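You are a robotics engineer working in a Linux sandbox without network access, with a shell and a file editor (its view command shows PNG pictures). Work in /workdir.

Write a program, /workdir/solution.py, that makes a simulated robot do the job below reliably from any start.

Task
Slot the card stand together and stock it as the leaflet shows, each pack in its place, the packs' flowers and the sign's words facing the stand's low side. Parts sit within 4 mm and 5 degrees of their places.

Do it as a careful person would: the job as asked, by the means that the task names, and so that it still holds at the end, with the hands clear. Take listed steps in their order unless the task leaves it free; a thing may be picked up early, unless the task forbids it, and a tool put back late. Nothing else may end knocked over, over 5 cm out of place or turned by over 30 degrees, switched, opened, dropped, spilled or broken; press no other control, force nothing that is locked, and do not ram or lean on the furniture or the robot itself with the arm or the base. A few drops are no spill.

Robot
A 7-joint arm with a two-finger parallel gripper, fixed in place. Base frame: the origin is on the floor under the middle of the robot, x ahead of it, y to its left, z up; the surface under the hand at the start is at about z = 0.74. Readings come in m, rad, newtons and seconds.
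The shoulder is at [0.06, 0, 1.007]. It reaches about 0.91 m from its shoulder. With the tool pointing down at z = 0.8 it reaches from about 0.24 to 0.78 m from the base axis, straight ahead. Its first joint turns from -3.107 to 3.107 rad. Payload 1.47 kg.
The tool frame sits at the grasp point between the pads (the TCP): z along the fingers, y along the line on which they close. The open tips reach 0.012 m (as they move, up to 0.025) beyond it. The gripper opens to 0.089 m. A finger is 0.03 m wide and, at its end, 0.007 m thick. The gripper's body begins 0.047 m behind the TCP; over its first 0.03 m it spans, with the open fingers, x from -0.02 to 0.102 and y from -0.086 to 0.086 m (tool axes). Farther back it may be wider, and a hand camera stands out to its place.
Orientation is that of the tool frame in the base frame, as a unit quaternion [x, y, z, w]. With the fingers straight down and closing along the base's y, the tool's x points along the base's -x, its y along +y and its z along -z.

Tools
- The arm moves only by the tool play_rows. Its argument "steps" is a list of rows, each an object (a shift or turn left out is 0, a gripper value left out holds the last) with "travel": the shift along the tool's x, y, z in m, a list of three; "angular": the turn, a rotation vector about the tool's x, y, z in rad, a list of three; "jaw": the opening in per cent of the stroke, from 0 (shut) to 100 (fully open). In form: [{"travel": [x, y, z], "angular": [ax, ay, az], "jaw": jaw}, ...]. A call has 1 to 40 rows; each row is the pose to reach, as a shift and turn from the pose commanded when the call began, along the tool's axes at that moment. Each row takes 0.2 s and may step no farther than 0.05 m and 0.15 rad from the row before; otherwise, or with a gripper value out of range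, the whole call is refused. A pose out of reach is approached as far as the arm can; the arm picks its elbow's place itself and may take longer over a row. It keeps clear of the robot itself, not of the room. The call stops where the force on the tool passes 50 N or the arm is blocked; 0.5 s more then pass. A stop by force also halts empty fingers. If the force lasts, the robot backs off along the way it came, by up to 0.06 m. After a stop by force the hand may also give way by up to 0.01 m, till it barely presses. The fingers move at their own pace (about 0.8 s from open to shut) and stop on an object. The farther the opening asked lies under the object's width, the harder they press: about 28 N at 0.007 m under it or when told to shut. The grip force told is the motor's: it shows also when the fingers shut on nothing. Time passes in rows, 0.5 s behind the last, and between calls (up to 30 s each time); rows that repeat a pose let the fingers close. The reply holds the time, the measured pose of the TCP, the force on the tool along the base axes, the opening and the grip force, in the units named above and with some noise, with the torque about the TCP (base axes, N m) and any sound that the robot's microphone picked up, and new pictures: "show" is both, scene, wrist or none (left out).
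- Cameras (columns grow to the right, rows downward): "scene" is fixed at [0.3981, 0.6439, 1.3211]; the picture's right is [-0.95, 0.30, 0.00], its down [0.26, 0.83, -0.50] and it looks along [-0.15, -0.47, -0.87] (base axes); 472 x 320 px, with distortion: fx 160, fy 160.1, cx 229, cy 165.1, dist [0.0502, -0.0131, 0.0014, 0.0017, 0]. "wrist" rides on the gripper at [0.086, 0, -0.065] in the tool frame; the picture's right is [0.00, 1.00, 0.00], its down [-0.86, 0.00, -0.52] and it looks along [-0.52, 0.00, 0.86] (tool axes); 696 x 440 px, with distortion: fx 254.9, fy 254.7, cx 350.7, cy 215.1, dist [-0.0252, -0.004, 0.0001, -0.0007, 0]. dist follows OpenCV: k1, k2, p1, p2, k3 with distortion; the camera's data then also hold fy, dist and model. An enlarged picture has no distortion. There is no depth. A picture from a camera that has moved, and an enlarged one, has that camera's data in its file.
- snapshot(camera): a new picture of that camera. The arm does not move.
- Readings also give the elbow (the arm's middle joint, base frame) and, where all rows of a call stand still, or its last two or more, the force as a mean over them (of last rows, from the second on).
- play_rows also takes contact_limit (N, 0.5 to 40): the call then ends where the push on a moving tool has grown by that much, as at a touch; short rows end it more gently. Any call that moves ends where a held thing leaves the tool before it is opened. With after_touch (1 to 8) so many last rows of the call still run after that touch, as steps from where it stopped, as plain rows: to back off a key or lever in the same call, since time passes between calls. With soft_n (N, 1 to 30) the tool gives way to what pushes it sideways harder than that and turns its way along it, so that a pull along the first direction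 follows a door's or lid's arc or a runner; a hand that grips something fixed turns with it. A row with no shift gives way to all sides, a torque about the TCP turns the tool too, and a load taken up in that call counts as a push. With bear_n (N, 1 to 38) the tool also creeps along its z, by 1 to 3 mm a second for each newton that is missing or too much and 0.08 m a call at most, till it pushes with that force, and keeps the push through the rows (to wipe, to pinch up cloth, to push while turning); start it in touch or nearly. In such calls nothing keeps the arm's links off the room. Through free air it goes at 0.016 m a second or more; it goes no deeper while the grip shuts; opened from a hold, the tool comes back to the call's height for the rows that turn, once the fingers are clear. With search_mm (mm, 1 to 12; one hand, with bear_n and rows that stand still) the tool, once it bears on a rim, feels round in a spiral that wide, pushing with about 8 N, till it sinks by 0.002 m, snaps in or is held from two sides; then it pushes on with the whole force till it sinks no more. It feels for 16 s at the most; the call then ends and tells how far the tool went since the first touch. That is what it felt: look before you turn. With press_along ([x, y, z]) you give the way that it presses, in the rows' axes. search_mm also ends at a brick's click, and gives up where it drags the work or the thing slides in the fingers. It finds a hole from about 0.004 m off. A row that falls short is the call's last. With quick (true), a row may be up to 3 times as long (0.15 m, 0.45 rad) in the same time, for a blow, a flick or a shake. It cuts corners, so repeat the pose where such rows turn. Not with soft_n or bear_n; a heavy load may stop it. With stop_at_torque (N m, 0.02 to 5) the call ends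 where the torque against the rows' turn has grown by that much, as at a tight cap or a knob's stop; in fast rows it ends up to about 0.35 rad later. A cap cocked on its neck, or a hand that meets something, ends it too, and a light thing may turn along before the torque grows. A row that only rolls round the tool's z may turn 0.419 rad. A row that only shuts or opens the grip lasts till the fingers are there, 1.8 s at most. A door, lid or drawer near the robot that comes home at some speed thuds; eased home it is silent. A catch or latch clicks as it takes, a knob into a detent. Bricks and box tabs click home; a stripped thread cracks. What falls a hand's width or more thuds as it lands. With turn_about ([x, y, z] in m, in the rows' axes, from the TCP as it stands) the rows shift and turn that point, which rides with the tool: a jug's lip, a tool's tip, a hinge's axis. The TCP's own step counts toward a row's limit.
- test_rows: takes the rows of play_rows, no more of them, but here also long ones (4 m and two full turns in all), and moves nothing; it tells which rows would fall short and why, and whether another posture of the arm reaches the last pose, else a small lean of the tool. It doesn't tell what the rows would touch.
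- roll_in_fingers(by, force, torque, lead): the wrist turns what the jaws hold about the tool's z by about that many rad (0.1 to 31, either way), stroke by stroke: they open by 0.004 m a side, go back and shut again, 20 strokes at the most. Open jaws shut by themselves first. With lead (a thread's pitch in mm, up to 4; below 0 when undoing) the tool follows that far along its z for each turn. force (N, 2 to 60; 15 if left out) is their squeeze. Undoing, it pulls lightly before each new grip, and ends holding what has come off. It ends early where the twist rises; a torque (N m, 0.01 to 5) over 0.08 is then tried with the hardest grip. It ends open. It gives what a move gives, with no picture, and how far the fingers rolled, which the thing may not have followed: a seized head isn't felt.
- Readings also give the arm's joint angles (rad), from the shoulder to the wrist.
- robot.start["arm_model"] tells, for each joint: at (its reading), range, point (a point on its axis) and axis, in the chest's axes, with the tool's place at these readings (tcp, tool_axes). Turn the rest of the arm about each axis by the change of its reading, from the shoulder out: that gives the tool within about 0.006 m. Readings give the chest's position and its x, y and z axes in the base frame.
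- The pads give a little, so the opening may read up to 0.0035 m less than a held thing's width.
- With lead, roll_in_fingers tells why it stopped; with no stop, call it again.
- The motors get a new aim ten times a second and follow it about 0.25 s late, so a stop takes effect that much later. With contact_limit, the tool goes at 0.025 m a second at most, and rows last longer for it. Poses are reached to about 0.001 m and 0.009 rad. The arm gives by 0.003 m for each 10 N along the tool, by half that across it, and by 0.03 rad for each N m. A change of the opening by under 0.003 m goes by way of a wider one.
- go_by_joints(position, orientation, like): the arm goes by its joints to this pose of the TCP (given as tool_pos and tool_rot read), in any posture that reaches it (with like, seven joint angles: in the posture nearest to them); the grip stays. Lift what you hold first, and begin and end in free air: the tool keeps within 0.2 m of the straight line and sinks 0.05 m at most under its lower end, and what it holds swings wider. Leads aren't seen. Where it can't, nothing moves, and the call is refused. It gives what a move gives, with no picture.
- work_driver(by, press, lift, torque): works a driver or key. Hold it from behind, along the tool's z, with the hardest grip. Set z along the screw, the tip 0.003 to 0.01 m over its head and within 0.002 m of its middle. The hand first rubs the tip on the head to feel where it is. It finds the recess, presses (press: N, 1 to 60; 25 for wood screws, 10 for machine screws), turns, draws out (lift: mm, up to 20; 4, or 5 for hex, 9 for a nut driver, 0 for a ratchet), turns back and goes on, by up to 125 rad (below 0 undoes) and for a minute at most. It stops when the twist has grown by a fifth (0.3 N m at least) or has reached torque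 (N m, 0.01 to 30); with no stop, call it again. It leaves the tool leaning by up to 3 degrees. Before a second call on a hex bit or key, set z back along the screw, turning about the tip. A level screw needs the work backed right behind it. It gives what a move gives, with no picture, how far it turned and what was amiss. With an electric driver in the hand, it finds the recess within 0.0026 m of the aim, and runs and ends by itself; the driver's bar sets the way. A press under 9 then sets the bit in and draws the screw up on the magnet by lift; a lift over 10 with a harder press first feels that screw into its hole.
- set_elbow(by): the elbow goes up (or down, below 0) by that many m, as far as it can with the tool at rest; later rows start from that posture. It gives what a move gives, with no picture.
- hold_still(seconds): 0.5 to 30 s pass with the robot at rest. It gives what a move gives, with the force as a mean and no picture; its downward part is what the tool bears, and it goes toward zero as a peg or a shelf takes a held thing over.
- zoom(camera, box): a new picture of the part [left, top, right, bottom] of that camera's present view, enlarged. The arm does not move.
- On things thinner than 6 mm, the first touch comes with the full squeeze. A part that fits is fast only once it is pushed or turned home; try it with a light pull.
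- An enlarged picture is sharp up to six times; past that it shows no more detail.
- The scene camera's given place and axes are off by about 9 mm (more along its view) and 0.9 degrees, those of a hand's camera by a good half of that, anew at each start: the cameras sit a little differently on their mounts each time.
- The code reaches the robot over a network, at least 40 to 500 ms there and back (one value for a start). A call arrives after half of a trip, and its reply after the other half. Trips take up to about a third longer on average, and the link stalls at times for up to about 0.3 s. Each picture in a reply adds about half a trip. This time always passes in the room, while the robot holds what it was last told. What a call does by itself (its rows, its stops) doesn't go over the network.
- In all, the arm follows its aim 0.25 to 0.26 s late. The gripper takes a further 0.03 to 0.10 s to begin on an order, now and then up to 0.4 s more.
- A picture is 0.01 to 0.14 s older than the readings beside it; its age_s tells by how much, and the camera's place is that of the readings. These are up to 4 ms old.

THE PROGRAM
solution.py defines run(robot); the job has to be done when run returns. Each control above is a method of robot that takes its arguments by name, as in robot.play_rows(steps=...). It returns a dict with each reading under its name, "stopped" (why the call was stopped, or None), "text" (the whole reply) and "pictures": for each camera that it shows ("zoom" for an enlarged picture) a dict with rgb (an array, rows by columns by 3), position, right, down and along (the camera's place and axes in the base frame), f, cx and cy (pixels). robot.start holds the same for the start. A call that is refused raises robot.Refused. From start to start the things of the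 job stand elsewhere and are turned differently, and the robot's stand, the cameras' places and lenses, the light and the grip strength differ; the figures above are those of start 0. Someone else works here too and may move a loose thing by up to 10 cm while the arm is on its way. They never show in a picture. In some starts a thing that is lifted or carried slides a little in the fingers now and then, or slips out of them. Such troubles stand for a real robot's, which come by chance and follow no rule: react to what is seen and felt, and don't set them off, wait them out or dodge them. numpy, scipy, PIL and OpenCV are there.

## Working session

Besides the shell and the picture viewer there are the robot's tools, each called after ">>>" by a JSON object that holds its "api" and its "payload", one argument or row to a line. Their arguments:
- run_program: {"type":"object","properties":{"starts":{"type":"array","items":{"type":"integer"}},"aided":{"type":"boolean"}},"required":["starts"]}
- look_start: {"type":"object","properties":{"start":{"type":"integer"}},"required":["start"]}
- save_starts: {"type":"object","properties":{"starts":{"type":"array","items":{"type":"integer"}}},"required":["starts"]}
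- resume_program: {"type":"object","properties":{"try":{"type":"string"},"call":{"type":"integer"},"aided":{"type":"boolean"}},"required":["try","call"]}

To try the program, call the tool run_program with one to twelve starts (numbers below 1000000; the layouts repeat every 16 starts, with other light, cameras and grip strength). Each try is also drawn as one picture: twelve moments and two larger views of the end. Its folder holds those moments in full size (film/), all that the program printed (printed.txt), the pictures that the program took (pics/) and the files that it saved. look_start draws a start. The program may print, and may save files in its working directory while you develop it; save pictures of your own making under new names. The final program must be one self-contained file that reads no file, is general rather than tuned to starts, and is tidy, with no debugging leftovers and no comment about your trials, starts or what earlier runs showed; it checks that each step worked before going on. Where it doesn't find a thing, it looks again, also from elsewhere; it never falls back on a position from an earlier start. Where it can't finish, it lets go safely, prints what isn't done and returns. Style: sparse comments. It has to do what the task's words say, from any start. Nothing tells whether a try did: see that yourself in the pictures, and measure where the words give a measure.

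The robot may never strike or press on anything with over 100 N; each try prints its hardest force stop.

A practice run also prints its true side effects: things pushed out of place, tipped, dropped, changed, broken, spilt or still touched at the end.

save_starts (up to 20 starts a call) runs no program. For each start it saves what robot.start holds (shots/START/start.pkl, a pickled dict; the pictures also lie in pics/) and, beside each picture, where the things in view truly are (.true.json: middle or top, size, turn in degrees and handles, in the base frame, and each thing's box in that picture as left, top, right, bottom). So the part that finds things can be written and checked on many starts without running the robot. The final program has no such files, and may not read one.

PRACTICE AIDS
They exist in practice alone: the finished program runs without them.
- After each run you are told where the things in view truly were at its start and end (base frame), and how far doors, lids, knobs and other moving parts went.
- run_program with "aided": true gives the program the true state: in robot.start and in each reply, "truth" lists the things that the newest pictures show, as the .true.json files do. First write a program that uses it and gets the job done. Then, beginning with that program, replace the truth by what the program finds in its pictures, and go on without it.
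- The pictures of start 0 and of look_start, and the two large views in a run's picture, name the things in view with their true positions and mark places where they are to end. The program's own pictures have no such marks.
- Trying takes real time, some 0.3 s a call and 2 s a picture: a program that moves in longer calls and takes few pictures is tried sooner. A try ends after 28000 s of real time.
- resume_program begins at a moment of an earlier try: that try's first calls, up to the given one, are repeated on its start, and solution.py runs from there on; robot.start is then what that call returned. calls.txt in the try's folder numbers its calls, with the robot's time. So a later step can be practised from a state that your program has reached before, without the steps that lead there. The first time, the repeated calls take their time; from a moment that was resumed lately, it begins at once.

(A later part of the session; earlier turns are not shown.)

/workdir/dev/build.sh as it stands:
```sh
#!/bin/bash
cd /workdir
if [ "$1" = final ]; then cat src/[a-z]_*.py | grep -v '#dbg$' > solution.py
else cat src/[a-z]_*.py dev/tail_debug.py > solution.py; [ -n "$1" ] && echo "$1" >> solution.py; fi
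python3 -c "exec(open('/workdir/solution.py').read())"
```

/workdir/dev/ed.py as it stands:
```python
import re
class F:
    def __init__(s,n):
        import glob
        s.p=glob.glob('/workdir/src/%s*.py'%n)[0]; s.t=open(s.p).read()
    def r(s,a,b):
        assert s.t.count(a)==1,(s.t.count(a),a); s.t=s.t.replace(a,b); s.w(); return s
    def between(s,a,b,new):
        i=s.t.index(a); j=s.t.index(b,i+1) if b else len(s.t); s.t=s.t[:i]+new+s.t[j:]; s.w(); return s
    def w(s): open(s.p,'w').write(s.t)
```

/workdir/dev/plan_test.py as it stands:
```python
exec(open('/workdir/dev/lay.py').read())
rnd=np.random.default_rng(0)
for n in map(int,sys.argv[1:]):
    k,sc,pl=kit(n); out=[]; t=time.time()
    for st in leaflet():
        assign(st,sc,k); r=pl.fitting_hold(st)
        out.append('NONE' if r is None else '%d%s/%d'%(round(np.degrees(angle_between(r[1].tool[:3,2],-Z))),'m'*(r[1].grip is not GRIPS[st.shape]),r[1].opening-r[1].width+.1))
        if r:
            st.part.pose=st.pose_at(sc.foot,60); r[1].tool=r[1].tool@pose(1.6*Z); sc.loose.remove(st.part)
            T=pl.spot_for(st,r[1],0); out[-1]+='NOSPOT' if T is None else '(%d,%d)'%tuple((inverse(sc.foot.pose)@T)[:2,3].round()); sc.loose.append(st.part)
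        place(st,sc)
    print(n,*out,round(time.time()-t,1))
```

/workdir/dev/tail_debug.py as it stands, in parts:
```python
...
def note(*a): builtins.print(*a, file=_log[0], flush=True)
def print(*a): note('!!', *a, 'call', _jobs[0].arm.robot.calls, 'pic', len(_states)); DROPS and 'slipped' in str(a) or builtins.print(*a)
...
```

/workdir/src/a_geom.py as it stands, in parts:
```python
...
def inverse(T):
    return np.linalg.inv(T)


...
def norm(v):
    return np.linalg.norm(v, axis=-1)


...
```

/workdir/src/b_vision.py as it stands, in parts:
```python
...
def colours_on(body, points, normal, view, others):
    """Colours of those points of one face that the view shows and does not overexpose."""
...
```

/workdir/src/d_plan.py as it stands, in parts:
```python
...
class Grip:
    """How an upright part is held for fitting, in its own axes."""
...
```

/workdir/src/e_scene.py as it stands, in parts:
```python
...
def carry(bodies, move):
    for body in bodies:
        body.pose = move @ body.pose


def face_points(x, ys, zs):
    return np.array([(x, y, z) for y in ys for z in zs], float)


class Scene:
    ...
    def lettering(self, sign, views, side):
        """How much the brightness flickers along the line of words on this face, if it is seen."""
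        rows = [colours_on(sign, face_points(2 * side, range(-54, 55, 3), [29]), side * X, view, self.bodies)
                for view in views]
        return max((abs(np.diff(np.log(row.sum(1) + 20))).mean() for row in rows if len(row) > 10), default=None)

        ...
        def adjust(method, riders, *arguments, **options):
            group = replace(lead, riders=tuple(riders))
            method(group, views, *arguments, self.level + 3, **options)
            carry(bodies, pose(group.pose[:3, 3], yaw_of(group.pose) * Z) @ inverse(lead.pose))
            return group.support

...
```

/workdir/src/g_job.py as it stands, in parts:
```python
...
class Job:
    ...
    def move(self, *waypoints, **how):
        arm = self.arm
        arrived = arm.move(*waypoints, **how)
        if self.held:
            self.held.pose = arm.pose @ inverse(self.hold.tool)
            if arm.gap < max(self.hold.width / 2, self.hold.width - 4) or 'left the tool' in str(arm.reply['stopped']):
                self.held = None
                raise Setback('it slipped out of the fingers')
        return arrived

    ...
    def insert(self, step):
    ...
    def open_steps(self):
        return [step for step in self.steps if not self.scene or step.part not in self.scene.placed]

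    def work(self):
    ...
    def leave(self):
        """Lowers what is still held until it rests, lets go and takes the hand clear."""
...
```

```bash
cd /workdir && cat src/b_vision.py
```

```text
# ---------------------------------------------------------------- vision

LENS_SPREAD = np.array([6, 6, 12, 0.01, 0.01, 0.01, 0.001])


def smooth(image, sigma):
    return cv2.GaussianBlur(image.astype(np.float32, copy=False), (0, 0), sigma)


def edge_map(rgb, valid):
    """Edges of about equal weight, as doubled gradient angles in two channels."""
    soft = smooth(rgb, 0.8)
    gx, gy = (cv2.Sobel(soft, cv2.CV_32F, *d, scale=1 / 8) for d in ((1, 0), (0, 1)))
    ones = np.ones(3, np.float32)
    xx, yy, xy = (gx * gx) @ ones, (gy * gy) @ ones, (gx * gy) @ ones
    weight = valid / (0.6 * (xx + yy) + 0.6 * smooth(xx + yy, 1.5) + 25)
    return np.dstack([(xx - yy) * weight, 2 * xy * weight]).astype(np.float32)


class Lens:
    """What the hand camera's given place and focal length are off by."""

    def __init__(self):
        self.correct(np.zeros(7))

    def correct(self, error):
        self.error, self.pose, self.stretch = error, pose(error[:3], error[3:6]), 1 + error[6]


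class View:
    def __init__(self, picture, gap, lens):
        self.rgb = np.ascontiguousarray(picture['rgb'], np.uint8)
        self.given = frame(np.array(picture['position']) * 1000,
                           picture['right'], picture['down'], picture['along'])
        self.tool = self.given @ inverse(CAMERA)
        self.given_f = picture['f']
        self.centre = np.array([picture['cx'], picture['cy']]) - 0.5
        self.size = np.array(self.rgb.shape[1::-1])
        self.lens = lens
        self.free = self._free_of_fingers(gap)
        self.bare = np.zeros(self.free.shape, np.uint8)  # how many pixels deep in bare mat
        self._edges = {}

    @property
    def pose(self):
        return self.given @ self.lens.pose

    @property
    def eye(self):
        return self.pose[:3, 3]

    @property
    def f(self):
        return self.given_f * self.lens.stretch

    def _free_of_fingers(self, gap):
        free = np.zeros(self.rgb.shape[:2], np.uint8)
        free[3:-3, 3:-3] = 1
        rim = 1.0 if self.lens.error.any() else 10.0
        for block in finger_blocks(gap, 99) + [block_points(BODY_BLOCKS[0], 99)]:
            hull = cv2.convexHull(self.project(apply(self.tool, block)).clip(-9999, 9999).astype(np.int32))
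            cv2.fillConvexPoly(free, hull, 0)
            cv2.polylines(free, [hull], True, 0, int(rim * self.f / 50) + 1)
        return free

    def local(self, points):
        return (points - self.eye) @ self.pose[:3, :3]

    def project(self, points):
        q = self.local(points)
        return self.centre + self.f * q[..., :2] / np.maximum(q[..., 2:], 1.0)

    def lift_to(self, pixels, heights):
        rays = np.insert((pixels - self.centre) / self.f, 2, 1, axis=-1) @ self.pose[:3, :3].T
        return self.eye + rays * ((heights - self.eye[2]) / rays[..., 2])[..., None]

    def scale_at(self, point):
        return self.f / max(self.local(point)[2], 40.0)

    def cell(self, pixels):
        i = np.rint(pixels).clip(0, self.size - 1).astype(int)
        return i[..., 1], i[..., 0]

    def sees(self, points, bodies):
        seen = self.free[self.cell(self.project(points))] > 0
        seen[seen] = in_sight(points[seen], self.eye, bodies)
        return seen

    def edges(self, blur):
        level = max(0, int(round(2 * np.log2(max(blur, 1.0)))))
        if not self._edges:
            self._edges[None] = edge_map(self.rgb, self.free * (self.bare < 3)).astype(np.float16)
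        if level not in self._edges:
            sigma = 2 ** (level / 2)
            self._edges[level] = (smooth(self._edges[None], sigma) * sigma).astype(np.float16)
        return self._edges[level]

    def edge_along(self, pixels, t, blur):
        cells = self.cell(pixels)
        e = self.edges(blur)[cells]
        return (e[..., 0] * (t[..., 1] ** 2 - t[..., 0] ** 2) - e[..., 1] * 2 * t[..., 0] * t[..., 1]
                - (self.bare[cells] > 1 + 1.5 * blur))

    def match(self, points, tangents, poses, blur):
        """How well the edge points lie on the picture's edges, for each pose."""
        turns = poses[:, :3, :3].transpose(0, 2, 1)
        world = points @ turns + poses[:, None, :3, 3]
        pixels = self.project(world)
        along = unit(self.project(world + tangents @ turns) - pixels)
        return self.edge_along(pixels, along, blur * self.scale_at(world[0].mean(0))).mean(1)

    def without(self, bodies, tint=None):
        """A copy that is blind along the edges of these bodies and takes that tint for bare mat."""
        rest = copy(self)
        rest.free, rest._edges = self.free.copy(), {}
        if tint is not None:
            bare = self.free * (abs(tint_of(smooth(self.rgb, 1.0)) - tint) < 0.15) * (self.rgb.max(2) < 240)
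            rest.bare = cv2.distanceTransform(bare, cv2.DIST_L2, 3).clip(0, 255).astype(np.uint8)
        for body in bodies:
            seen = Sighting(body, self, bodies)
            dashes = seen.points[:, None] + seen.tangents[:, None] * [[-2], [2]]
            cv2.polylines(rest.free, list(np.rint(self.project(apply(body.pose, dashes))).astype(np.int32)),
                          False, 0, 3)
        return rest

    def nearest_edges(self, pixels, normals, reach):
        """Offset to the likeliest edge along each normal, and that edge's contrast."""
        half = np.ceil(reach.max() * 1.5) + 1
        steps = np.arange(-half, half + 0.1, 0.5)
        along = normals[:, ::-1] * (1, -1)
        profile = 0
        for k in (-1.5, -0.5, 0.5, 1.5):
            at = (pixels + k * along)[:, None] + steps[:, None] * normals[:, None]
            profile = profile + cv2.remap(self.rgb, at.astype(np.float32), None, cv2.INTER_CUBIC,
                                          borderMode=cv2.BORDER_REPLICATE) / 4
        slope = norm(profile[:, 3:] - profile[:, :-3]) / 1.5
        a, b, c = slope[:, :-2], slope[:, 1:-1], slope[:, 2:]
        offsets = steps[2:-3] + 0.25 + 0.25 * (a - c) / np.minimum(a - 2 * b + c, -1e-6)
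        merit = ((b >= a) & (b > c)) * b ** 0.7 * np.exp(-0.5 * (offsets / reach[:, None]) ** 2)
        best = np.arange(len(b)), merit.argmax(1)
        return offsets[best].clip(-half, half), b[best] * (merit[best] > 0)


class Sighting:
    """The edge points of one body, and of those that ride on it, that one view shows."""

    def __init__(self, body, view, others, floor=-np.inf):
        self.view, rows = view, []
        for member in (body, *body.riders):
            shape, world = member.shape, member.points
            to_eye = unit(apply(inverse(member.pose), view.eye) - shape.points)
            facing = np.maximum((to_eye * shape.first).sum(1), (to_eye * shape.second).sum(1))
            keep = (facing > 0.08) & (world[:, 2] > floor)
            keep[keep] = view.sees(world[keep], [member] + [b for b in others if b is not member])
            into = inverse(body.pose) @ member.pose
            rows.append((apply(into, shape.points[keep]), shape.tangents[keep] @ into[:3, :3].T,
                         np.where(shape.outer[keep], 1.0, 0.15)))
        self.points, self.tangents, self.weights = map(np.concatenate, zip(*rows))

    def scores(self, poses, blur):
        pick = slice(None, None, len(self.points) // 250 + 1)
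        return len(self.points) * np.concatenate(
            [self.view.match(self.points[pick], self.tangents[pick], poses[i:i + 2000], blur)
             for i in range(0, len(poses), 2000)])

    def measure(self, T, reach):
        """Pixel misfits, their weights, and their derivatives by the body's and the lens's errors."""
        view = self.view
        world = apply(T, self.points)
        q, pixels = view.local(world), view.project(world)
        normals = unit(view.project(world + self.tangents @ T[:3, :3].T) - pixels)[:, ::-1] * (1, -1)
        scale = view.f / np.maximum(q[:, 2], 20)
        window = (reach * scale).clip(1.0, 25)
        misfit, contrast = view.nearest_edges(pixels, normals, window)
        slant = (normals * q[:, :2]).sum(1) / q[:, 2]
        pull = scale[:, None] * np.column_stack([normals, -slant])
        on_body = pull @ view.pose[:3, :3].T @ T[:3, :3]
        slopes = np.column_stack([on_body, np.cross(self.points, on_body),
                                  -pull, -np.cross(q, pull), view.f * slant])
        clear = ((contrast - 3) / 6).clip(0, 1) * (view.bare[view.cell(pixels + misfit[:, None] * normals)] < 3)
        spread = 0.6 + 0.15 * scale
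        weights = self.weights * clear / spread ** 2 / (1 + (2 * misfit / window) ** 2) ** 2
        hits = clear * (abs(misfit) < 0.6 + 0.45 * scale)
        return misfit, weights, slopes, hits


def sightings_of(body, views, others, floor):
    found = [Sighting(body, view, others, floor) for view in views]
    return [s for s in found if len(s.points) >= 8]


def perturbed(T, twists, pivot):
    moves = np.tile(np.eye(4), (len(twists), 1, 1))
    moves[:, :3, :3] = Rotation.from_rotvec(twists[:, 3:]).as_matrix()
    moves[:, :3, 3] = twists[:, :3] + pivot - moves[:, :3, :3] @ pivot
    return T @ moves


def search(body, views, others, spread, floor=-np.inf, pivot=np.zeros(3), count=700, seeds=None):
    """Moves the body to the pose within about the spread whose edges match best."""
    sightings = sightings_of(body, views, others, floor)
    if not sightings:
        return
    random = np.random.default_rng(0)
    spread = np.array(spread, float)
    best, blur = np.zeros((1, 6)) if seeds is None else seeds, spread[:3].max() / 3
    for share in (1, 0.35, 0.12) if seeds is None else (1, 1, 0.35, 0.12):
        twists = best[random.integers(len(best), size=count)] + random.normal(size=(count, 6)) * spread * share
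        twists = np.vstack([best, twists])
        poses = perturbed(body.pose, twists, pivot)
        order = np.argsort(-sum(s.scores(poses, blur * share ** 0.7) for s in sightings))
        best = twists[order[:count // 60]]
    body.pose = poses[order[0]]


def fit(body, views, others, spread, floor=-np.inf, pivot=np.zeros(3), prior=None,
        reaches=(1.5, 1.0, 0.7, 0.5, 0.5)):
    """Refines the body's pose and notes what share of its edges the views bear out."""
    prior = body.pose if prior is None else prior
    about = np.eye(6)
    about[:3, 3:] = np.cross(pivot, np.eye(3))
    stiffness = about.T @ np.diag(1 / np.array(spread, float) ** 2) @ about
    sightings = sightings_of(body, views, others, floor)
    body.support = 0.0
    if not sightings:
        return body.support
    for reach in reaches:
        misfit, weights, slopes, hits = map(
            np.concatenate, zip(*(s.measure(body.pose, reach) for s in sightings)))
        slopes, off = slopes[:, :6], inverse(prior) @ body.pose
        step = np.linalg.solve(slopes.T * weights @ slopes + stiffness,
                               slopes.T @ (weights * misfit) - stiffness @ np.r_[off[:3, 3], turn_of(off)])
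        body.pose = body.pose @ pose(step[:3], step[3:])
    shares = np.concatenate([s.weights for s in sightings])
    body.support = hits @ shares / (shares.sum() + 2 * len(views) + 2)
    return body.support


def reconcile(lens, body, views, poses):
    """Sets the lens's errors and the body's pose so as to explain the pose that each view gave."""
    corners, first = body.shape.corners, body.pose
    seen = [view.project(apply(T, corners)) for view, T in zip(views, poses)]

    def misfit(x):
        lens.correct(x[:7].copy())
        body.pose = first @ pose(x[7:10], x[10:])
        return np.r_[np.ravel([view.project(body.corners) for view in views]) - np.ravel(seen),
                     0.1 * x[:7] / LENS_SPREAD]

    misfit(least_squares(misfit, np.zeros(13), x_scale='jac').x)


def calibrate(lens, bodies, views, floors, reaches):
    """Fits the lens's errors together with the poses of bodies that stand upright."""
    count = len(bodies)
    stiffness = 1 / np.r_[np.tile([20, 20, 20, 0.01, 0.01, 0.1], count), LENS_SPREAD] ** 2
    for reach in reaches:
        matrix, pull = np.diag(stiffness), np.zeros(6 * count + 7)
        pull[-7:] = -stiffness[-7:] * lens.error
        for k, (body, floor) in enumerate(zip(bodies, floors)):
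            index = np.r_[6 * k:6 * k + 6, -7:0]
            pull[index[3:5]] = stiffness[3:5] * np.cross(Z, body.pose[2, :3])[:2]
            for sighting in sightings_of(body, views, bodies, floor):
                misfit, weights, slopes, _ = sighting.measure(body.pose, reach)
                weights = weights / max(1.0, reach) ** 2
                matrix[np.ix_(index, index)] += slopes.T * weights @ slopes
                pull[index] += slopes.T @ (weights * misfit)
        step = np.linalg.solve(matrix, pull)
        for k, body in enumerate(bodies):
            body.pose = body.pose @ pose(step[6 * k:6 * k + 3], step[6 * k + 3:6 * k + 6])
        lens.correct(lens.error + step[-7:])


class EdgeField:
    """Edges on which several views agree, sampled on level planes over a patch of the table."""

    CELL = 2.0

    def __init__(self, views, patch, half_sizes):
        self.views = views
        self.origin = patch @ pose((-half_sizes[0], -half_sizes[1], 0))
        self.cells = tuple(int(2 * h / self.CELL) for h in half_sizes)
        self._levels = {}

    def level(self, height):
        if height not in self._levels:
            self._levels[height] = self._gather(height)
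        return self._levels[height]

    def _gather(self, height):
        fine = (self.cells[0] * 2, self.cells[1] * 2)
        grid = np.meshgrid(*(np.arange(n, dtype=np.float32) * self.CELL for n in self.cells))
        total = np.zeros((4, *self.cells[::-1]), np.float32)
        for view in self.views:
            plane = inverse(view.pose) @ self.origin @ pose(height * Z)
            lens = np.array([[view.f, 0, view.centre[0]], [0, view.f, view.centre[1]], [0, 0, 1]])
            warp = lens @ (plane[:3][:, [0, 1, 3]] * (self.CELL / 2, self.CELL / 2, 1))
            valid = cv2.warpPerspective(view.free, warp, fine, flags=cv2.WARP_INVERSE_MAP)
            x, y, w, h = cv2.boundingRect(valid[::2, ::2].copy())
            if min(w, h) < 4:
                continue
            crop = np.s_[y:y + h, x:x + w]
            rgb = cv2.warpPerspective(view.rgb, warp @ [[1, 0, 2 * x], [0, 1, 2 * y], [0, 0, 1]],
                                      (2 * w, 2 * h), flags=cv2.WARP_INVERSE_MAP | cv2.INTER_LINEAR,
                                      borderMode=cv2.BORDER_REPLICATE)
            valid = valid[2 * y:2 * (y + h), 2 * x:2 * (x + w)]
            e = (smooth(edge_map(rgb, valid), 1.0) * valid[..., None])[::2, ::2]
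            eye = apply(inverse(self.origin), view.eye)
            dx, dy = grid[0][crop] - float(eye[0]), grid[1][crop] - float(eye[1])
            upright = (e[..., 0] * (dy * dy - dx * dx) - e[..., 1] * 2 * dx * dy) / (dx * dx + dy * dy + 900)
            total[:, y:y + h, x:x + w] += (e[..., 0], e[..., 1], upright, valid[::2, ::2])
        return total[:3] / (total[3] + 1)

    def candidates(self, shape, rest, floor, count):
        """The best matching poses of a shape that rests so on the table, at any place and yaw."""
        points, tangents = apply(rest, shape.points), shape.tangents @ rest[:3, :3].T
        up = np.maximum(shape.first @ rest[2, :3], shape.second @ rest[2, :3]) > 0.9
        upright = (abs(tangents[:, 2]) > 0.9) & (np.ptp(points[:, 2]) > 30)
        use = np.flatnonzero((up | upright) & (points[:, 2] > floor))
        use = use[np.linspace(0, len(use) - 1, min(len(use), 90)).astype(int)]
        heights = np.where(upright, np.round(points[:, 2] / 15 - 0.2) * 15, np.round(points[:, 2]))
        levels = [self.level(heights[i]) for i in use]
        pad = int(norm(points[:, :2]).max() / self.CELL) + 2
        columns, rows = self.cells
        best, best_yaw = np.zeros((2, rows, columns), np.float32)
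        full = np.pi if shape in (PACK, SIGN) or shape.symmetric else 2 * np.pi
        full = full if rest[2, 2] > 0.9 else 2 * np.pi
        for yaw in np.linspace(0, full, int(full * pad / 1.5), endpoint=False):
            turn = pose(turn=yaw * Z)
            offsets = pad - np.rint(apply(turn, points[use]) / self.CELL).astype(int)
            score = np.zeros((rows + 2 * pad, columns + 2 * pad), np.float32)
            for (i, j, _), t, level in zip(offsets, apply(turn, tangents[use]), levels):
                score[j:j + rows, i:i + columns] += level[2] if abs(t[2]) > 0.9 else cv2.addWeighted(
                    level[0], t[1] ** 2 - t[0] ** 2, level[1], -2 * t[0] * t[1], 0)
            score = score[pad:-pad, pad:-pad]
            best_yaw[score > best] = yaw
            np.maximum(best, score, out=best)
        js, is_ = np.nonzero((best == cv2.dilate(best, np.ones((7, 7), np.uint8))) & (best > 0))
        order = np.argsort(-best[js, is_])[:count]
        return [self.origin @ pose((i * self.CELL, j * self.CELL, 0), best_yaw[j, i] * Z) @ rest
                for i, j in zip(is_[order], js[order])]


def lines_in_space(views, heights, longest, within):
    """Straight edges in a region that several views agree on, as pairs of ends, the surest first."""
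    detector, found, lines = cv2.createLineSegmentDetector(), [], []
    shares = np.linspace(0.05, 0.95, 7, dtype=np.float32)[:, None]
    for view in views:
        segments = [detector.detect(view.rgb[..., channel].copy())[0] for channel in (0, 2)]
        a, b = np.concatenate([s for s in segments if s is not None]).reshape(-1, 2, 2).transpose(1, 0, 2)
        strength = view.edge_along(a[:, None] + shares * (b - a)[:, None], unit(b - a)[:, None], 1).mean(1)
        merit = strength * (strength > 0.25) * norm(b - a)
        for k in np.flatnonzero(merit > 4):
            ends = [view.lift_to(end, heights) for end in (a[k], b[k])]
            i, j = np.nonzero((norm(ends[0][:, None] - ends[1]) < longest) & np.outer(*map(within, ends)))
            score = np.zeros(len(i))
            for other in sorted(views, key=lambda v: norm(v.eye - ends[0][0]))[:8]:
                if other is not view and len(i):
                    p, q = other.project(ends[0])[i, None], other.project(ends[1])[j, None]
                    score += other.edge_along(p + shares * (q - p), unit(q - p), 1).mean(1).clip(0) ** 2
            if score.max(initial=0) > 0.25:
                best = score.argmax()
                found.append((score[best] * merit[k] ** 0.5, np.array([ends[0][i[best]], ends[1][j[best]]])))
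    for _, line in sorted(found, key=lambda entry: -entry[0]):
        if all(min(abs(line - other).max(), abs(line - other[::-1]).max()) > 3.5 for other in lines):
            lines.append(line)
    return lines


def poses_along(shape, line, views, floor, count):
    """The best matching poses, with scores, that lay one of the shape's edges on the line."""
    poses = []
    for (p, q), edge, order in product((line, line[::-1]), shape.long_edges, (1, -1)):
        a, b = edge[::order]
        if norm(b - a) > 0.8 * norm(q - p):
            twists = np.outer(np.radians(np.arange(0, 360, 6)), np.r_[0, 0, 0, unit(b - a)])
            poses.append(perturbed(pose(p) @ turning(unit(b - a), unit(q - p)) @ pose(-a), twists, a))
    poses = np.concatenate(poses or [np.zeros((0, 4, 4))])
    poses = poses[(poses[:, 2, :3] @ shape.corners.T).min(1) + poses[:, 2, 3] > floor]
    if not len(poses):
        return []
    pick = np.flatnonzero(shape.outer)[::shape.outer.sum() // 60 + 1]
    scores = sum(view.match(shape.points[pick], shape.tangents[pick], poses, 2.5)
                 for view in sorted(views, key=lambda v: norm(v.eye - line[0]))[:8])
    return [(scores[k], poses[k]) for k in np.argsort(-scores)[:count]]


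def distinct(bodies, by):
    """Those bodies that do not take up the same place as an earlier one."""
    taken = []
    for body in bodies:
        if all(norm(body.corners[:, None] - corners).min(1).max() > by for corners in taken):
            taken.append(body.corners)
            yield body


class Watch:
    """A close-up of a part's corner as it was grasped, which tells later whether it has slid."""

    def __init__(self, body, view, others, axis):
        self.in_hand = inverse(view.tool) @ body.pose
        self.sighting = sighting = Sighting(body, view, others)
        self.misfit, _, _, hits = sighting.measure(body.pose, 1.0)
        self.clear = (hits > 0.9) & (sighting.weights == 1) & (abs(sighting.tangents @ axis) > 0.9)

    def has_slid(self, view, others):
        sighting, T = copy(self.sighting), view.tool @ self.in_hand
        sighting.view = view
        watched = self.clear & view.sees(apply(T, sighting.points), others)
        if not watched.any():
            return False
        misfit, weights, slopes, _ = sighting.measure(T, 1.0)
        steady = (weights > 0) & (abs(misfit - self.misfit) < 0.5 * norm(slopes[:, :3]))
        note('  watch', watched.sum(), round(steady[watched].mean(), 2))  #dbg
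        return steady[watched].mean() < 0.4


def colours_on(body, points, normal, view, others):
    """Colours of those points of one face that the view shows and does not overexpose."""
    world = apply(body.pose, points)
    seen = view.sees(world, [b for b in others if b is not body])
    seen &= unit(view.eye - world) @ body.pose[:3, :3] @ normal > 0.2
    colours = view.rgb[view.cell(view.project(world[seen]))]
    return colours[colours.max(1) < 250]


def tint_of(rgb):
    """Colour without brightness, as a complex number whose angle is the hue."""
    return np.log(rgb + 8.0) @ np.exp(2j * np.pi / 3 * np.arange(3))
```

```bash
cd /workdir && cat > /tmp/e.py <<'EOF'
import sys; sys.path.insert(0,'/workdir/dev')
from ed import F
F('d').r("SIGN: Grip((0, 53, 32)","SIGN: Grip((0, 57, 32)").r("(0, 0, 42), (0.4, 0, 36), (0.4, 0, 28)]","(0, 0, 42), (0.7, 0, 36), (0.4, 0, 28)]")
F('e').r("""        support = adjust(fit, racks, others, spread, prior=expected)
""","""        support = adjust(fit, racks, others, spread, prior=expected)
        if support < 0.8:
            nearby = lead.pose
            adjust(search, racks, others, spread * (4, 4, 1, 1, 1, 4), count=1200)
            farther = adjust(fit, racks, others, spread)
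            if farther > max(support + 0.15, 0.8):
                support = farther
            else:
                carry(bodies, nearby @ inverse(lead.pose))
""")
EOF
python3 /tmp/e.py && time python3 dev/plan_test.py 0 3 4 5 6 10 11 12
```

```text
0 0/14(3,140) 0/14(101,-42) 15/14(101,0) 15/14(101,0) 15/14(101,0) 25/14(50,280) 25/14(50,280) 25/14(50,280) 0/14(13,280) 8/14(-25,154) 8/14(-39,154) 8/14(-11,154) 0/14(-25,154) 0/14(-53,-182) 0/14(3,154) 15/14(-53,-182) 0/14(59,154) 0/14(-53,-182) 40m/14(-109,0) 1.6
3 0/14(3,140) 0/14(101,-42) 15/14(101,0) 15/14(101,0) 15/14(101,0) 25/14(50,280) 25/14(50,280) 25/14(50,280) 0/14(13,280) 8/14(-25,154) 8/14(-39,154) 8/14(-11,154) 0/14(-25,154) 0/14(-53,-182) 0/14(3,154) 15/14(-53,-182) 0/14(59,154) 0/14(-53,-182) 40/14(101,42) 1.5
4 0/14(3,140) 0/14(101,-42) 15/14(101,0) 15/14(101,0) 15/14(101,0) 25/14(50,280) 25/14(50,280) 25/14(50,280) 0/14(13,280) 8/14(-25,154) 8/14(-39,154) 8/14(-11,154) 15/14(-25,154) 0/14(-53,-182) 0/14(3,154) 30/14(101,84) 0/14(59,154) 0/14(-53,-182) 40m/14(13,280) 1.7
5 0/14(3,140) 0/14(101,-42) 15/14(101,0) 15/14(101,0) 15/14(101,0) 25/14(50,280) 25/14(50,280) 25/14(50,280) 0/14(13,280) 8/14(-25,154) 8/14(-39,154) 8/14(-11,154) 0/14(-25,154) 0/14(-53,-182) 0/14(3,154) 15/14(-53,-182) 0/14(59,154) 0/14(-53,-182) 40m/14(13,280) 1.4
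6 0/14(3,140) 0/14(101,-42) 15/14(101,0) 15/14(101,0) 15/14(101,0) 25/14(50,280) 25/14(50,280) 40/14(50,280) 0/14(13,280) 8/14(-25,154) 8/14(-39,154) 8/14(-11,154) 15/14(-25,154) 30/14(-53,-182) 0/14(3,154) 40/14(73,154) 0/14(59,154) 0/14(-53,-182) 40/14(-109,0) 2.3
10 0/14(3,140) 0/14(101,-42) 15/14(101,0) 15/14(101,0) 15/14(101,0) 25/14(50,280) 25/14(50,280) 25/14(50,280) 0/14(13,280) 8/14(-25,154) 8/14(-39,-154) 8/14(-25,154) 0/14(-25,154) 0/14(-53,-182) 0/14(3,154) 0/14(-53,-182) 0/14(59,154) 0/14(-53,-182) 40m/14(124,280) 1.3
11 0/14(3,140) 0/14(101,-42) 15/14(101,0) 15/14(101,0) 15/14(101,0) 25/14(50,280) 25/14(50,280) 25/14(50,280) 0/14(13,280) 8/14(-25,154) 8/14(-39,-154) 8/14(-25,154) 0/14(-25,154) 0/14(-53,-182) 0/14(3,154) 0/14(-53,-182) 0/14(59,154) 0/14(-53,-182) 40/14(13,280) 1.2
12 0/14(3,140) 0/14(101,-42) 15/14(101,0) 15/14(101,0) 15/14(101,0) 25/14(50,280) 25/14(50,280) 25/14(50,280) 0/14(13,280) 8/14(-25,154) 8/14(-39,154) 8/14(-25,154) 15/14(-25,154) 15/14(-53,-182) 15/14(3,154) 30/14(101,84) 0/14(59,154) 0/14(-53,-182) 40m/14(13,280) 1.9
real	0m13.634s
user	0m13.681s
sys	0m0.080s
```

```bash
cd /workdir && cat > /tmp/e.py <<'EOF'
import sys; sys.path.insert(0,'/workdir/dev')
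from ed import F
F('e').r('''    def lettering(self, sign, views, side):
        """How much the brightness flickers along the line of words on this face, if it is seen."""
        rows = [colours_on(sign, face_points(2 * side, range(-54, 55, 3), [29]), side * X, view, self.bodies)
                for view in views]
''','''    def lettering(self, sign, views):
        """How much the brightness flickers along the line of words, if that is seen."""
        rows = [colours_on(sign, face_points(-2, range(-54, 55, 3), [29]), -X, view, self.bodies) for view in views]
''').r("self.lettering(body, views, -1)","self.lettering(body, views)")
F('g').r('''    try:
        job.work()
    except (Setback, robot.Refused) as trouble:
        print(f'Stopped: {trouble}.')
    job.leave()
''','''    for stage in (job.work, job.leave):
        try:
            stage()
        except Exception as trouble:
            print(f'Stopped: {trouble}.')
            note(traceback.format_exc())  #dbg
''').r('''        for body in sorted(near, key=lambda b: norm(b.points - stray.middle).min()):
            own = next(s for s in self.open_steps() if (s.shape, s.colour) == (body.shape, body.colour))
''','''        for body in sorted(near, key=lambda b: norm(b.points - stray.middle).min()):
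            own = next(s for s in self.open_steps() + self.steps if (s.shape, s.colour) == (body.shape, body.colour))
''')
EOF
python3 /tmp/e.py; ls runs | tr '\n' ' '; echo; grep -H "slipped out" runs/0[12]*/log.txt | sed 's/runs\///; s/\/log.txt:!!//; s/it slipped out of the fingers//' | grep -i "panel\|sign"; cat /tmp/h1.py /tmp/h2.py; cat dev/p.py
```

```text
002_start1 003_start0 004_start0 005_start0 006_start0 007_start10 007_start4 007_start6 008_start0 009_start0 010_start0 010_start10 010_start6 011_start0 011_start10 011_start3 011_start6 012_start0 012_start10 012_start3 012_start6 013_start10 013_start16 013_start17 013_start18 013_start19 013_start20 013_start21 013_start3 014_start0 015_start0 015_start16 015_start4 015_start6 016_start16 016_start6 017_start16 018_start16 019_start1 019_start10 019_start11 019_start12 019_start2 019_start3 019_start4 019_start5 019_start6 019_start7 019_start8 019_start9 020_start32 020_start35 020_start36 020_start38 021_start48 021_start51 021_start52 021_start53 021_start54 021_start55 021_start57 021_start58 021_start59 021_start60 021_start62 021_start63 
019_start4 sign:  call 634 pic 234
020_start32 low panel:  call 297 pic 103
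020_start35 front tall panel:  call 283 pic 89
020_start35 middle tall panel:  call 354 pic 111
020_start36 front tall panel:  call 218 pic 74
020_start36 middle tall panel:  call 293 pic 96
020_start36 back tall panel:  call 360 pic 118
020_start36 sign:  call 1044 pic 318
020_start38 front tall panel:  call 279 pic 91
020_start38 back tall panel:  call 429 pic 132
021_start57 back tall panel:  call 311 pic 102
exec(open('/workdir/dev/load.py').read())
for run,pic,name in (('020_start35',121,'middle tall panel'),('020_start35',335,'yellow pack'),('020_start38',142,'back tall panel'),('020_start32',113,'low panel'),('020_start32',129,'low panel'),('020_start32',111,'low panel')):
    S=load_run(run); s=S[pic]; sc=scene_of(s); steps=_steps(s,sc); st=[t for t in steps if t.name==name][0]
    k=Kinematics.__new__(Kinematics); k.__dict__=s['kin']; P=Planner(sc,k)
    t=time.time(); print(run,pic,name,st.part in sc.loose,apply(inverse(sc.foot.pose),st.part.middle),st.part.pose[2,:3])
    fh=P.fitting_hold(st); h=P.turning_hold(st)
    print('  ',bool(fh),round(time.time()-t,1),'s')
    if h:
        print('  ',h.width,h.opening,show(h.tool),h.entry is not None and show(inverse(h.tool)@h.entry),'lean',np.degrees(angle_between(h.on(st.part)[:3,2],-Z)))
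        for r in range(len(RESTS[st.shape])):
            T=P.spot_for(st,h,r)
            if T is not None: print('   rank',r,show(inverse(sc.foot.pose)@T)); break
    else:
        for b in sc.loose:
            if b is not st.part and crowds(b,st.part):
                own=next(t for t in steps if (t.shape,t.colour)==(b.shape,b.colour) and t.part not in sc.placed); e=replace(own,part=b,makes_way_for=st.part)
                h=P.turning_hold(e); print('   aside',b.shape.name,b.colour,h and (h.width,show(inverse(sc.foot.pose)@P.spot_for(e,h,0))))
exec(open('/workdir/dev/load.py').read())
from collections import Counter
for run,pic,name in (('020_start35',121,'middle tall panel'),('020_start38',142,'back tall panel')):
    S=load_run(run); s=S[pic]; sc=scene_of(s); steps=_steps(s,sc); st=[t for t in steps if t.name==name][0]
    k=Kinematics.__new__(Kinematics); k.__dict__=s['kin']; P=Planner(sc,k); b=st.part
    print(run, apply(inverse(sc.foot.pose),b.corners)[[12,16,18,22]], 'robot at',apply(inverse(sc.foot.pose),k.shoulder))
    print([(o.shape.name,apply(inverse(sc.foot.pose),o.middle).round()) for o in sc.loose if crowds(o,b)])
    low=P.lowered; log=[]
    def L(*a):
        r=low(*a); log.append((round(abs(np.degrees(a[-1]))),bool(r),r and P.reaches(r[0].on(b)),r and P.can_lift(b,r[0]))); return r
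    P.lowered=L
    for up in RESTS[st.shape]:
        log.clear(); H=list(P.holds_for(b,up,5000)); print(up,len(H),sorted(Counter(log).items(),key=str))
exec(open('/workdir/dev/load.py').read())
cols,scale=int(sys.argv[1]),float(sys.argv[2]); ims=[]; C={}
for a in sys.argv[3:]:
    mark=a.endswith('m'); r,st,i=a.rstrip('m').split(':'); run='%03d_start%s'%(int(r),st)
    if run not in C: C[run]=load_run(run)
    s=C[run][int(i)]; v=view_of(s); B=O=[]
    if mark:
        sc=scene_of(s); B=sc.things; O=sc.bodies
        if s['held']: h=unpack(s['held']); h.pose=v.tool@s['in_hand']; B=B+[h]; O=O+[h]
    im=draw(v,B,O,scale=scale); cv2.putText(im,a,(3,12),0,.45,(255,255,0)); ims.append(im)
save('/tmp/m.png',ims,cols)
```

```bash
cd /workdir && for r in runs/01[1-9]_* runs/021_*; do [ -f $r/log.txt ] || continue; grep -q INJECT $r/log.txt && continue; grep "slipped out" $r/log.txt | while read l; do c=$(echo $l | sed 's/.*call \([0-9]*\).*/\1/'); echo "$r $l :: $(grep "^$c " $r/replies.txt | cut -c1-150)"; done; done | sed 's/runs\///; s/it slipped out of the fingers//'; echo; python3 dev/sum.py '021*' | cut -c1-400
```

```text
019_start1 !! back divider:  call 336 pic 127 :: 336 play_rows ['insert', 'travel'] 15 {'clock': 739.5, 'tool_pos': [0.4235, 0.383, 1.049], 'force': [-0.2, 0.3, -0.4], 'finger_gap': 0.0, 'grip_force'
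019_start10 !! back shelf:  call 196 pic 69 :: 196 play_rows ['insert', 'travel'] 15 {'clock': 415.7, 'tool_pos': [0.4726, 0.0719, 0.9674], 'force': [0.5, -4.3, -0.3], 'finger_gap': 0.0, 'grip_forc
019_start2 !! blue pack:  call 458 pic 168 :: 458 play_rows ['insert', 'travel'] 13 {'clock': 974.4, 'tool_pos': [0.4661, 0.2959, 1.072], 'force': [-0.4, 1.3, -0.6], 'finger_gap': 0.0001, 'grip_fo
019_start4 !! sign:  call 634 pic 234 :: 634 play_rows ['insert', 'travel'] 18 {'clock': 1195.7, 'tool_pos': [0.5859, 0.0264, 0.8591], 'force': [0.5, 1.0, 0.3], 'finger_gap': 0.0, 'grip_force
021_start53 !! front shelf:  call 133 pic 43 :: 133 play_rows ['travel', 'approach'] 15 {'clock': 304.2, 'tool_pos': [0.2234, 0.3849, 0.9526], 'force': [4.5, -2.1, 0.2], 'finger_gap': 0.0, 'grip_for
021_start53 !! front shelf:  call 180 pic 56 :: 180 play_rows ['travel', 'approach'] 14 {'clock': 428.4, 'tool_pos': [0.3066, 0.3368, 0.9643], 'force': [0.3, 0.1, 0.0], 'finger_gap': 0.0, 'grip_forc
021_start53 !! purple pack:  call 666 pic 213 :: 666 play_rows ['travel', 'approach'] 29 {'clock': 1580.0, 'tool_pos': [0.3058, 0.4025, 1.0543], 'force': [-0.5, 0.1, 0.7], 'finger_gap': 0.0001, 'grip
021_start57 !! back tall panel:  call 311 pic 102 :: 311 play_rows ['travel', 'approach'] 15 {'clock': 686.8, 'tool_pos': [0.4563, 0.386, 0.9934], 'force': [0.3, -1.1, 1.9], 'finger_gap': 0.0, 'grip_forc

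021_start48
  pink pack c289: F1 T@ !slid@110 T@ F0 T@ !slid@117 T@ F0
  sign c479: F40 T@
021_start51
021_start52
021_start53
  left side c47: F0 !slid@20 F0
  front shelf c124: F15 !DROP@43 stray0.83(-135,240,10)(-0.0,-0.0,-1.0) F15 !DROP@56 stray0.96(-149,178,2)(0.0,0.0,1.0) F15
  middle shelf c243: F15 !gone@76 F15 T@ !slid@81 T@ F15
  front tall panel c330: F25 T@+ !slid@111 F25
  middle tall panel c396: F25 T@+
  middle divider c476: F8 !slid@157 F8
  purple pack c635: F0 !slid@208 F0 !DROP@213 stray0.92(-14,152,50)(0.0,0.0,-1.0) F0
021_start54
  front divider c465: !NOHOLD@167+ stray0.58(215,132,5)(-0.1,0.9,0.5) turn6/23 !NOGO@201 turn6/24 !MISGRIP@204 turn6/26 !MISGRIP@209 turn6/21 !MISGRIP@214
021_start55
021_start57
  left side c51: F0 !slid@22 F0 T@ !slid@27 F0
  front shelf c143: F15 T@ !slid@48 T@ F15
  back tall panel c302: F25 !DROP@102 stray0.91(112,171,57)(-0.0,0.1,1.0) F33
021_start58
021_start59
  middle shelf c117: F15 T@ !slid@45 !NOROOM@46++++++
021_start60
  middle shelf c115: F15 !slid@43 T@ F15
  back shelf c175: F15 T@ !slid@62 T@ F15
  blue pack c435: F30 !slid@154 F30
021_start62
021_start63
```

```bash
cd /workdir && dev/build.sh "DROPS={'tall panel':.6,'low panel':1,'sign':1}; _skipped += [s.name for s in leaflet() if s.shape in (PACK, DIVIDER)]" && tail -2 solution.py
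```

```text
    pickle.dump(_states, open('states.pkl', 'wb'))
DROPS={'tall panel':.6,'low panel':1,'sign':1}; _skipped += [s.name for s in leaflet() if s.shape in (PACK, DIVIDER)]
```

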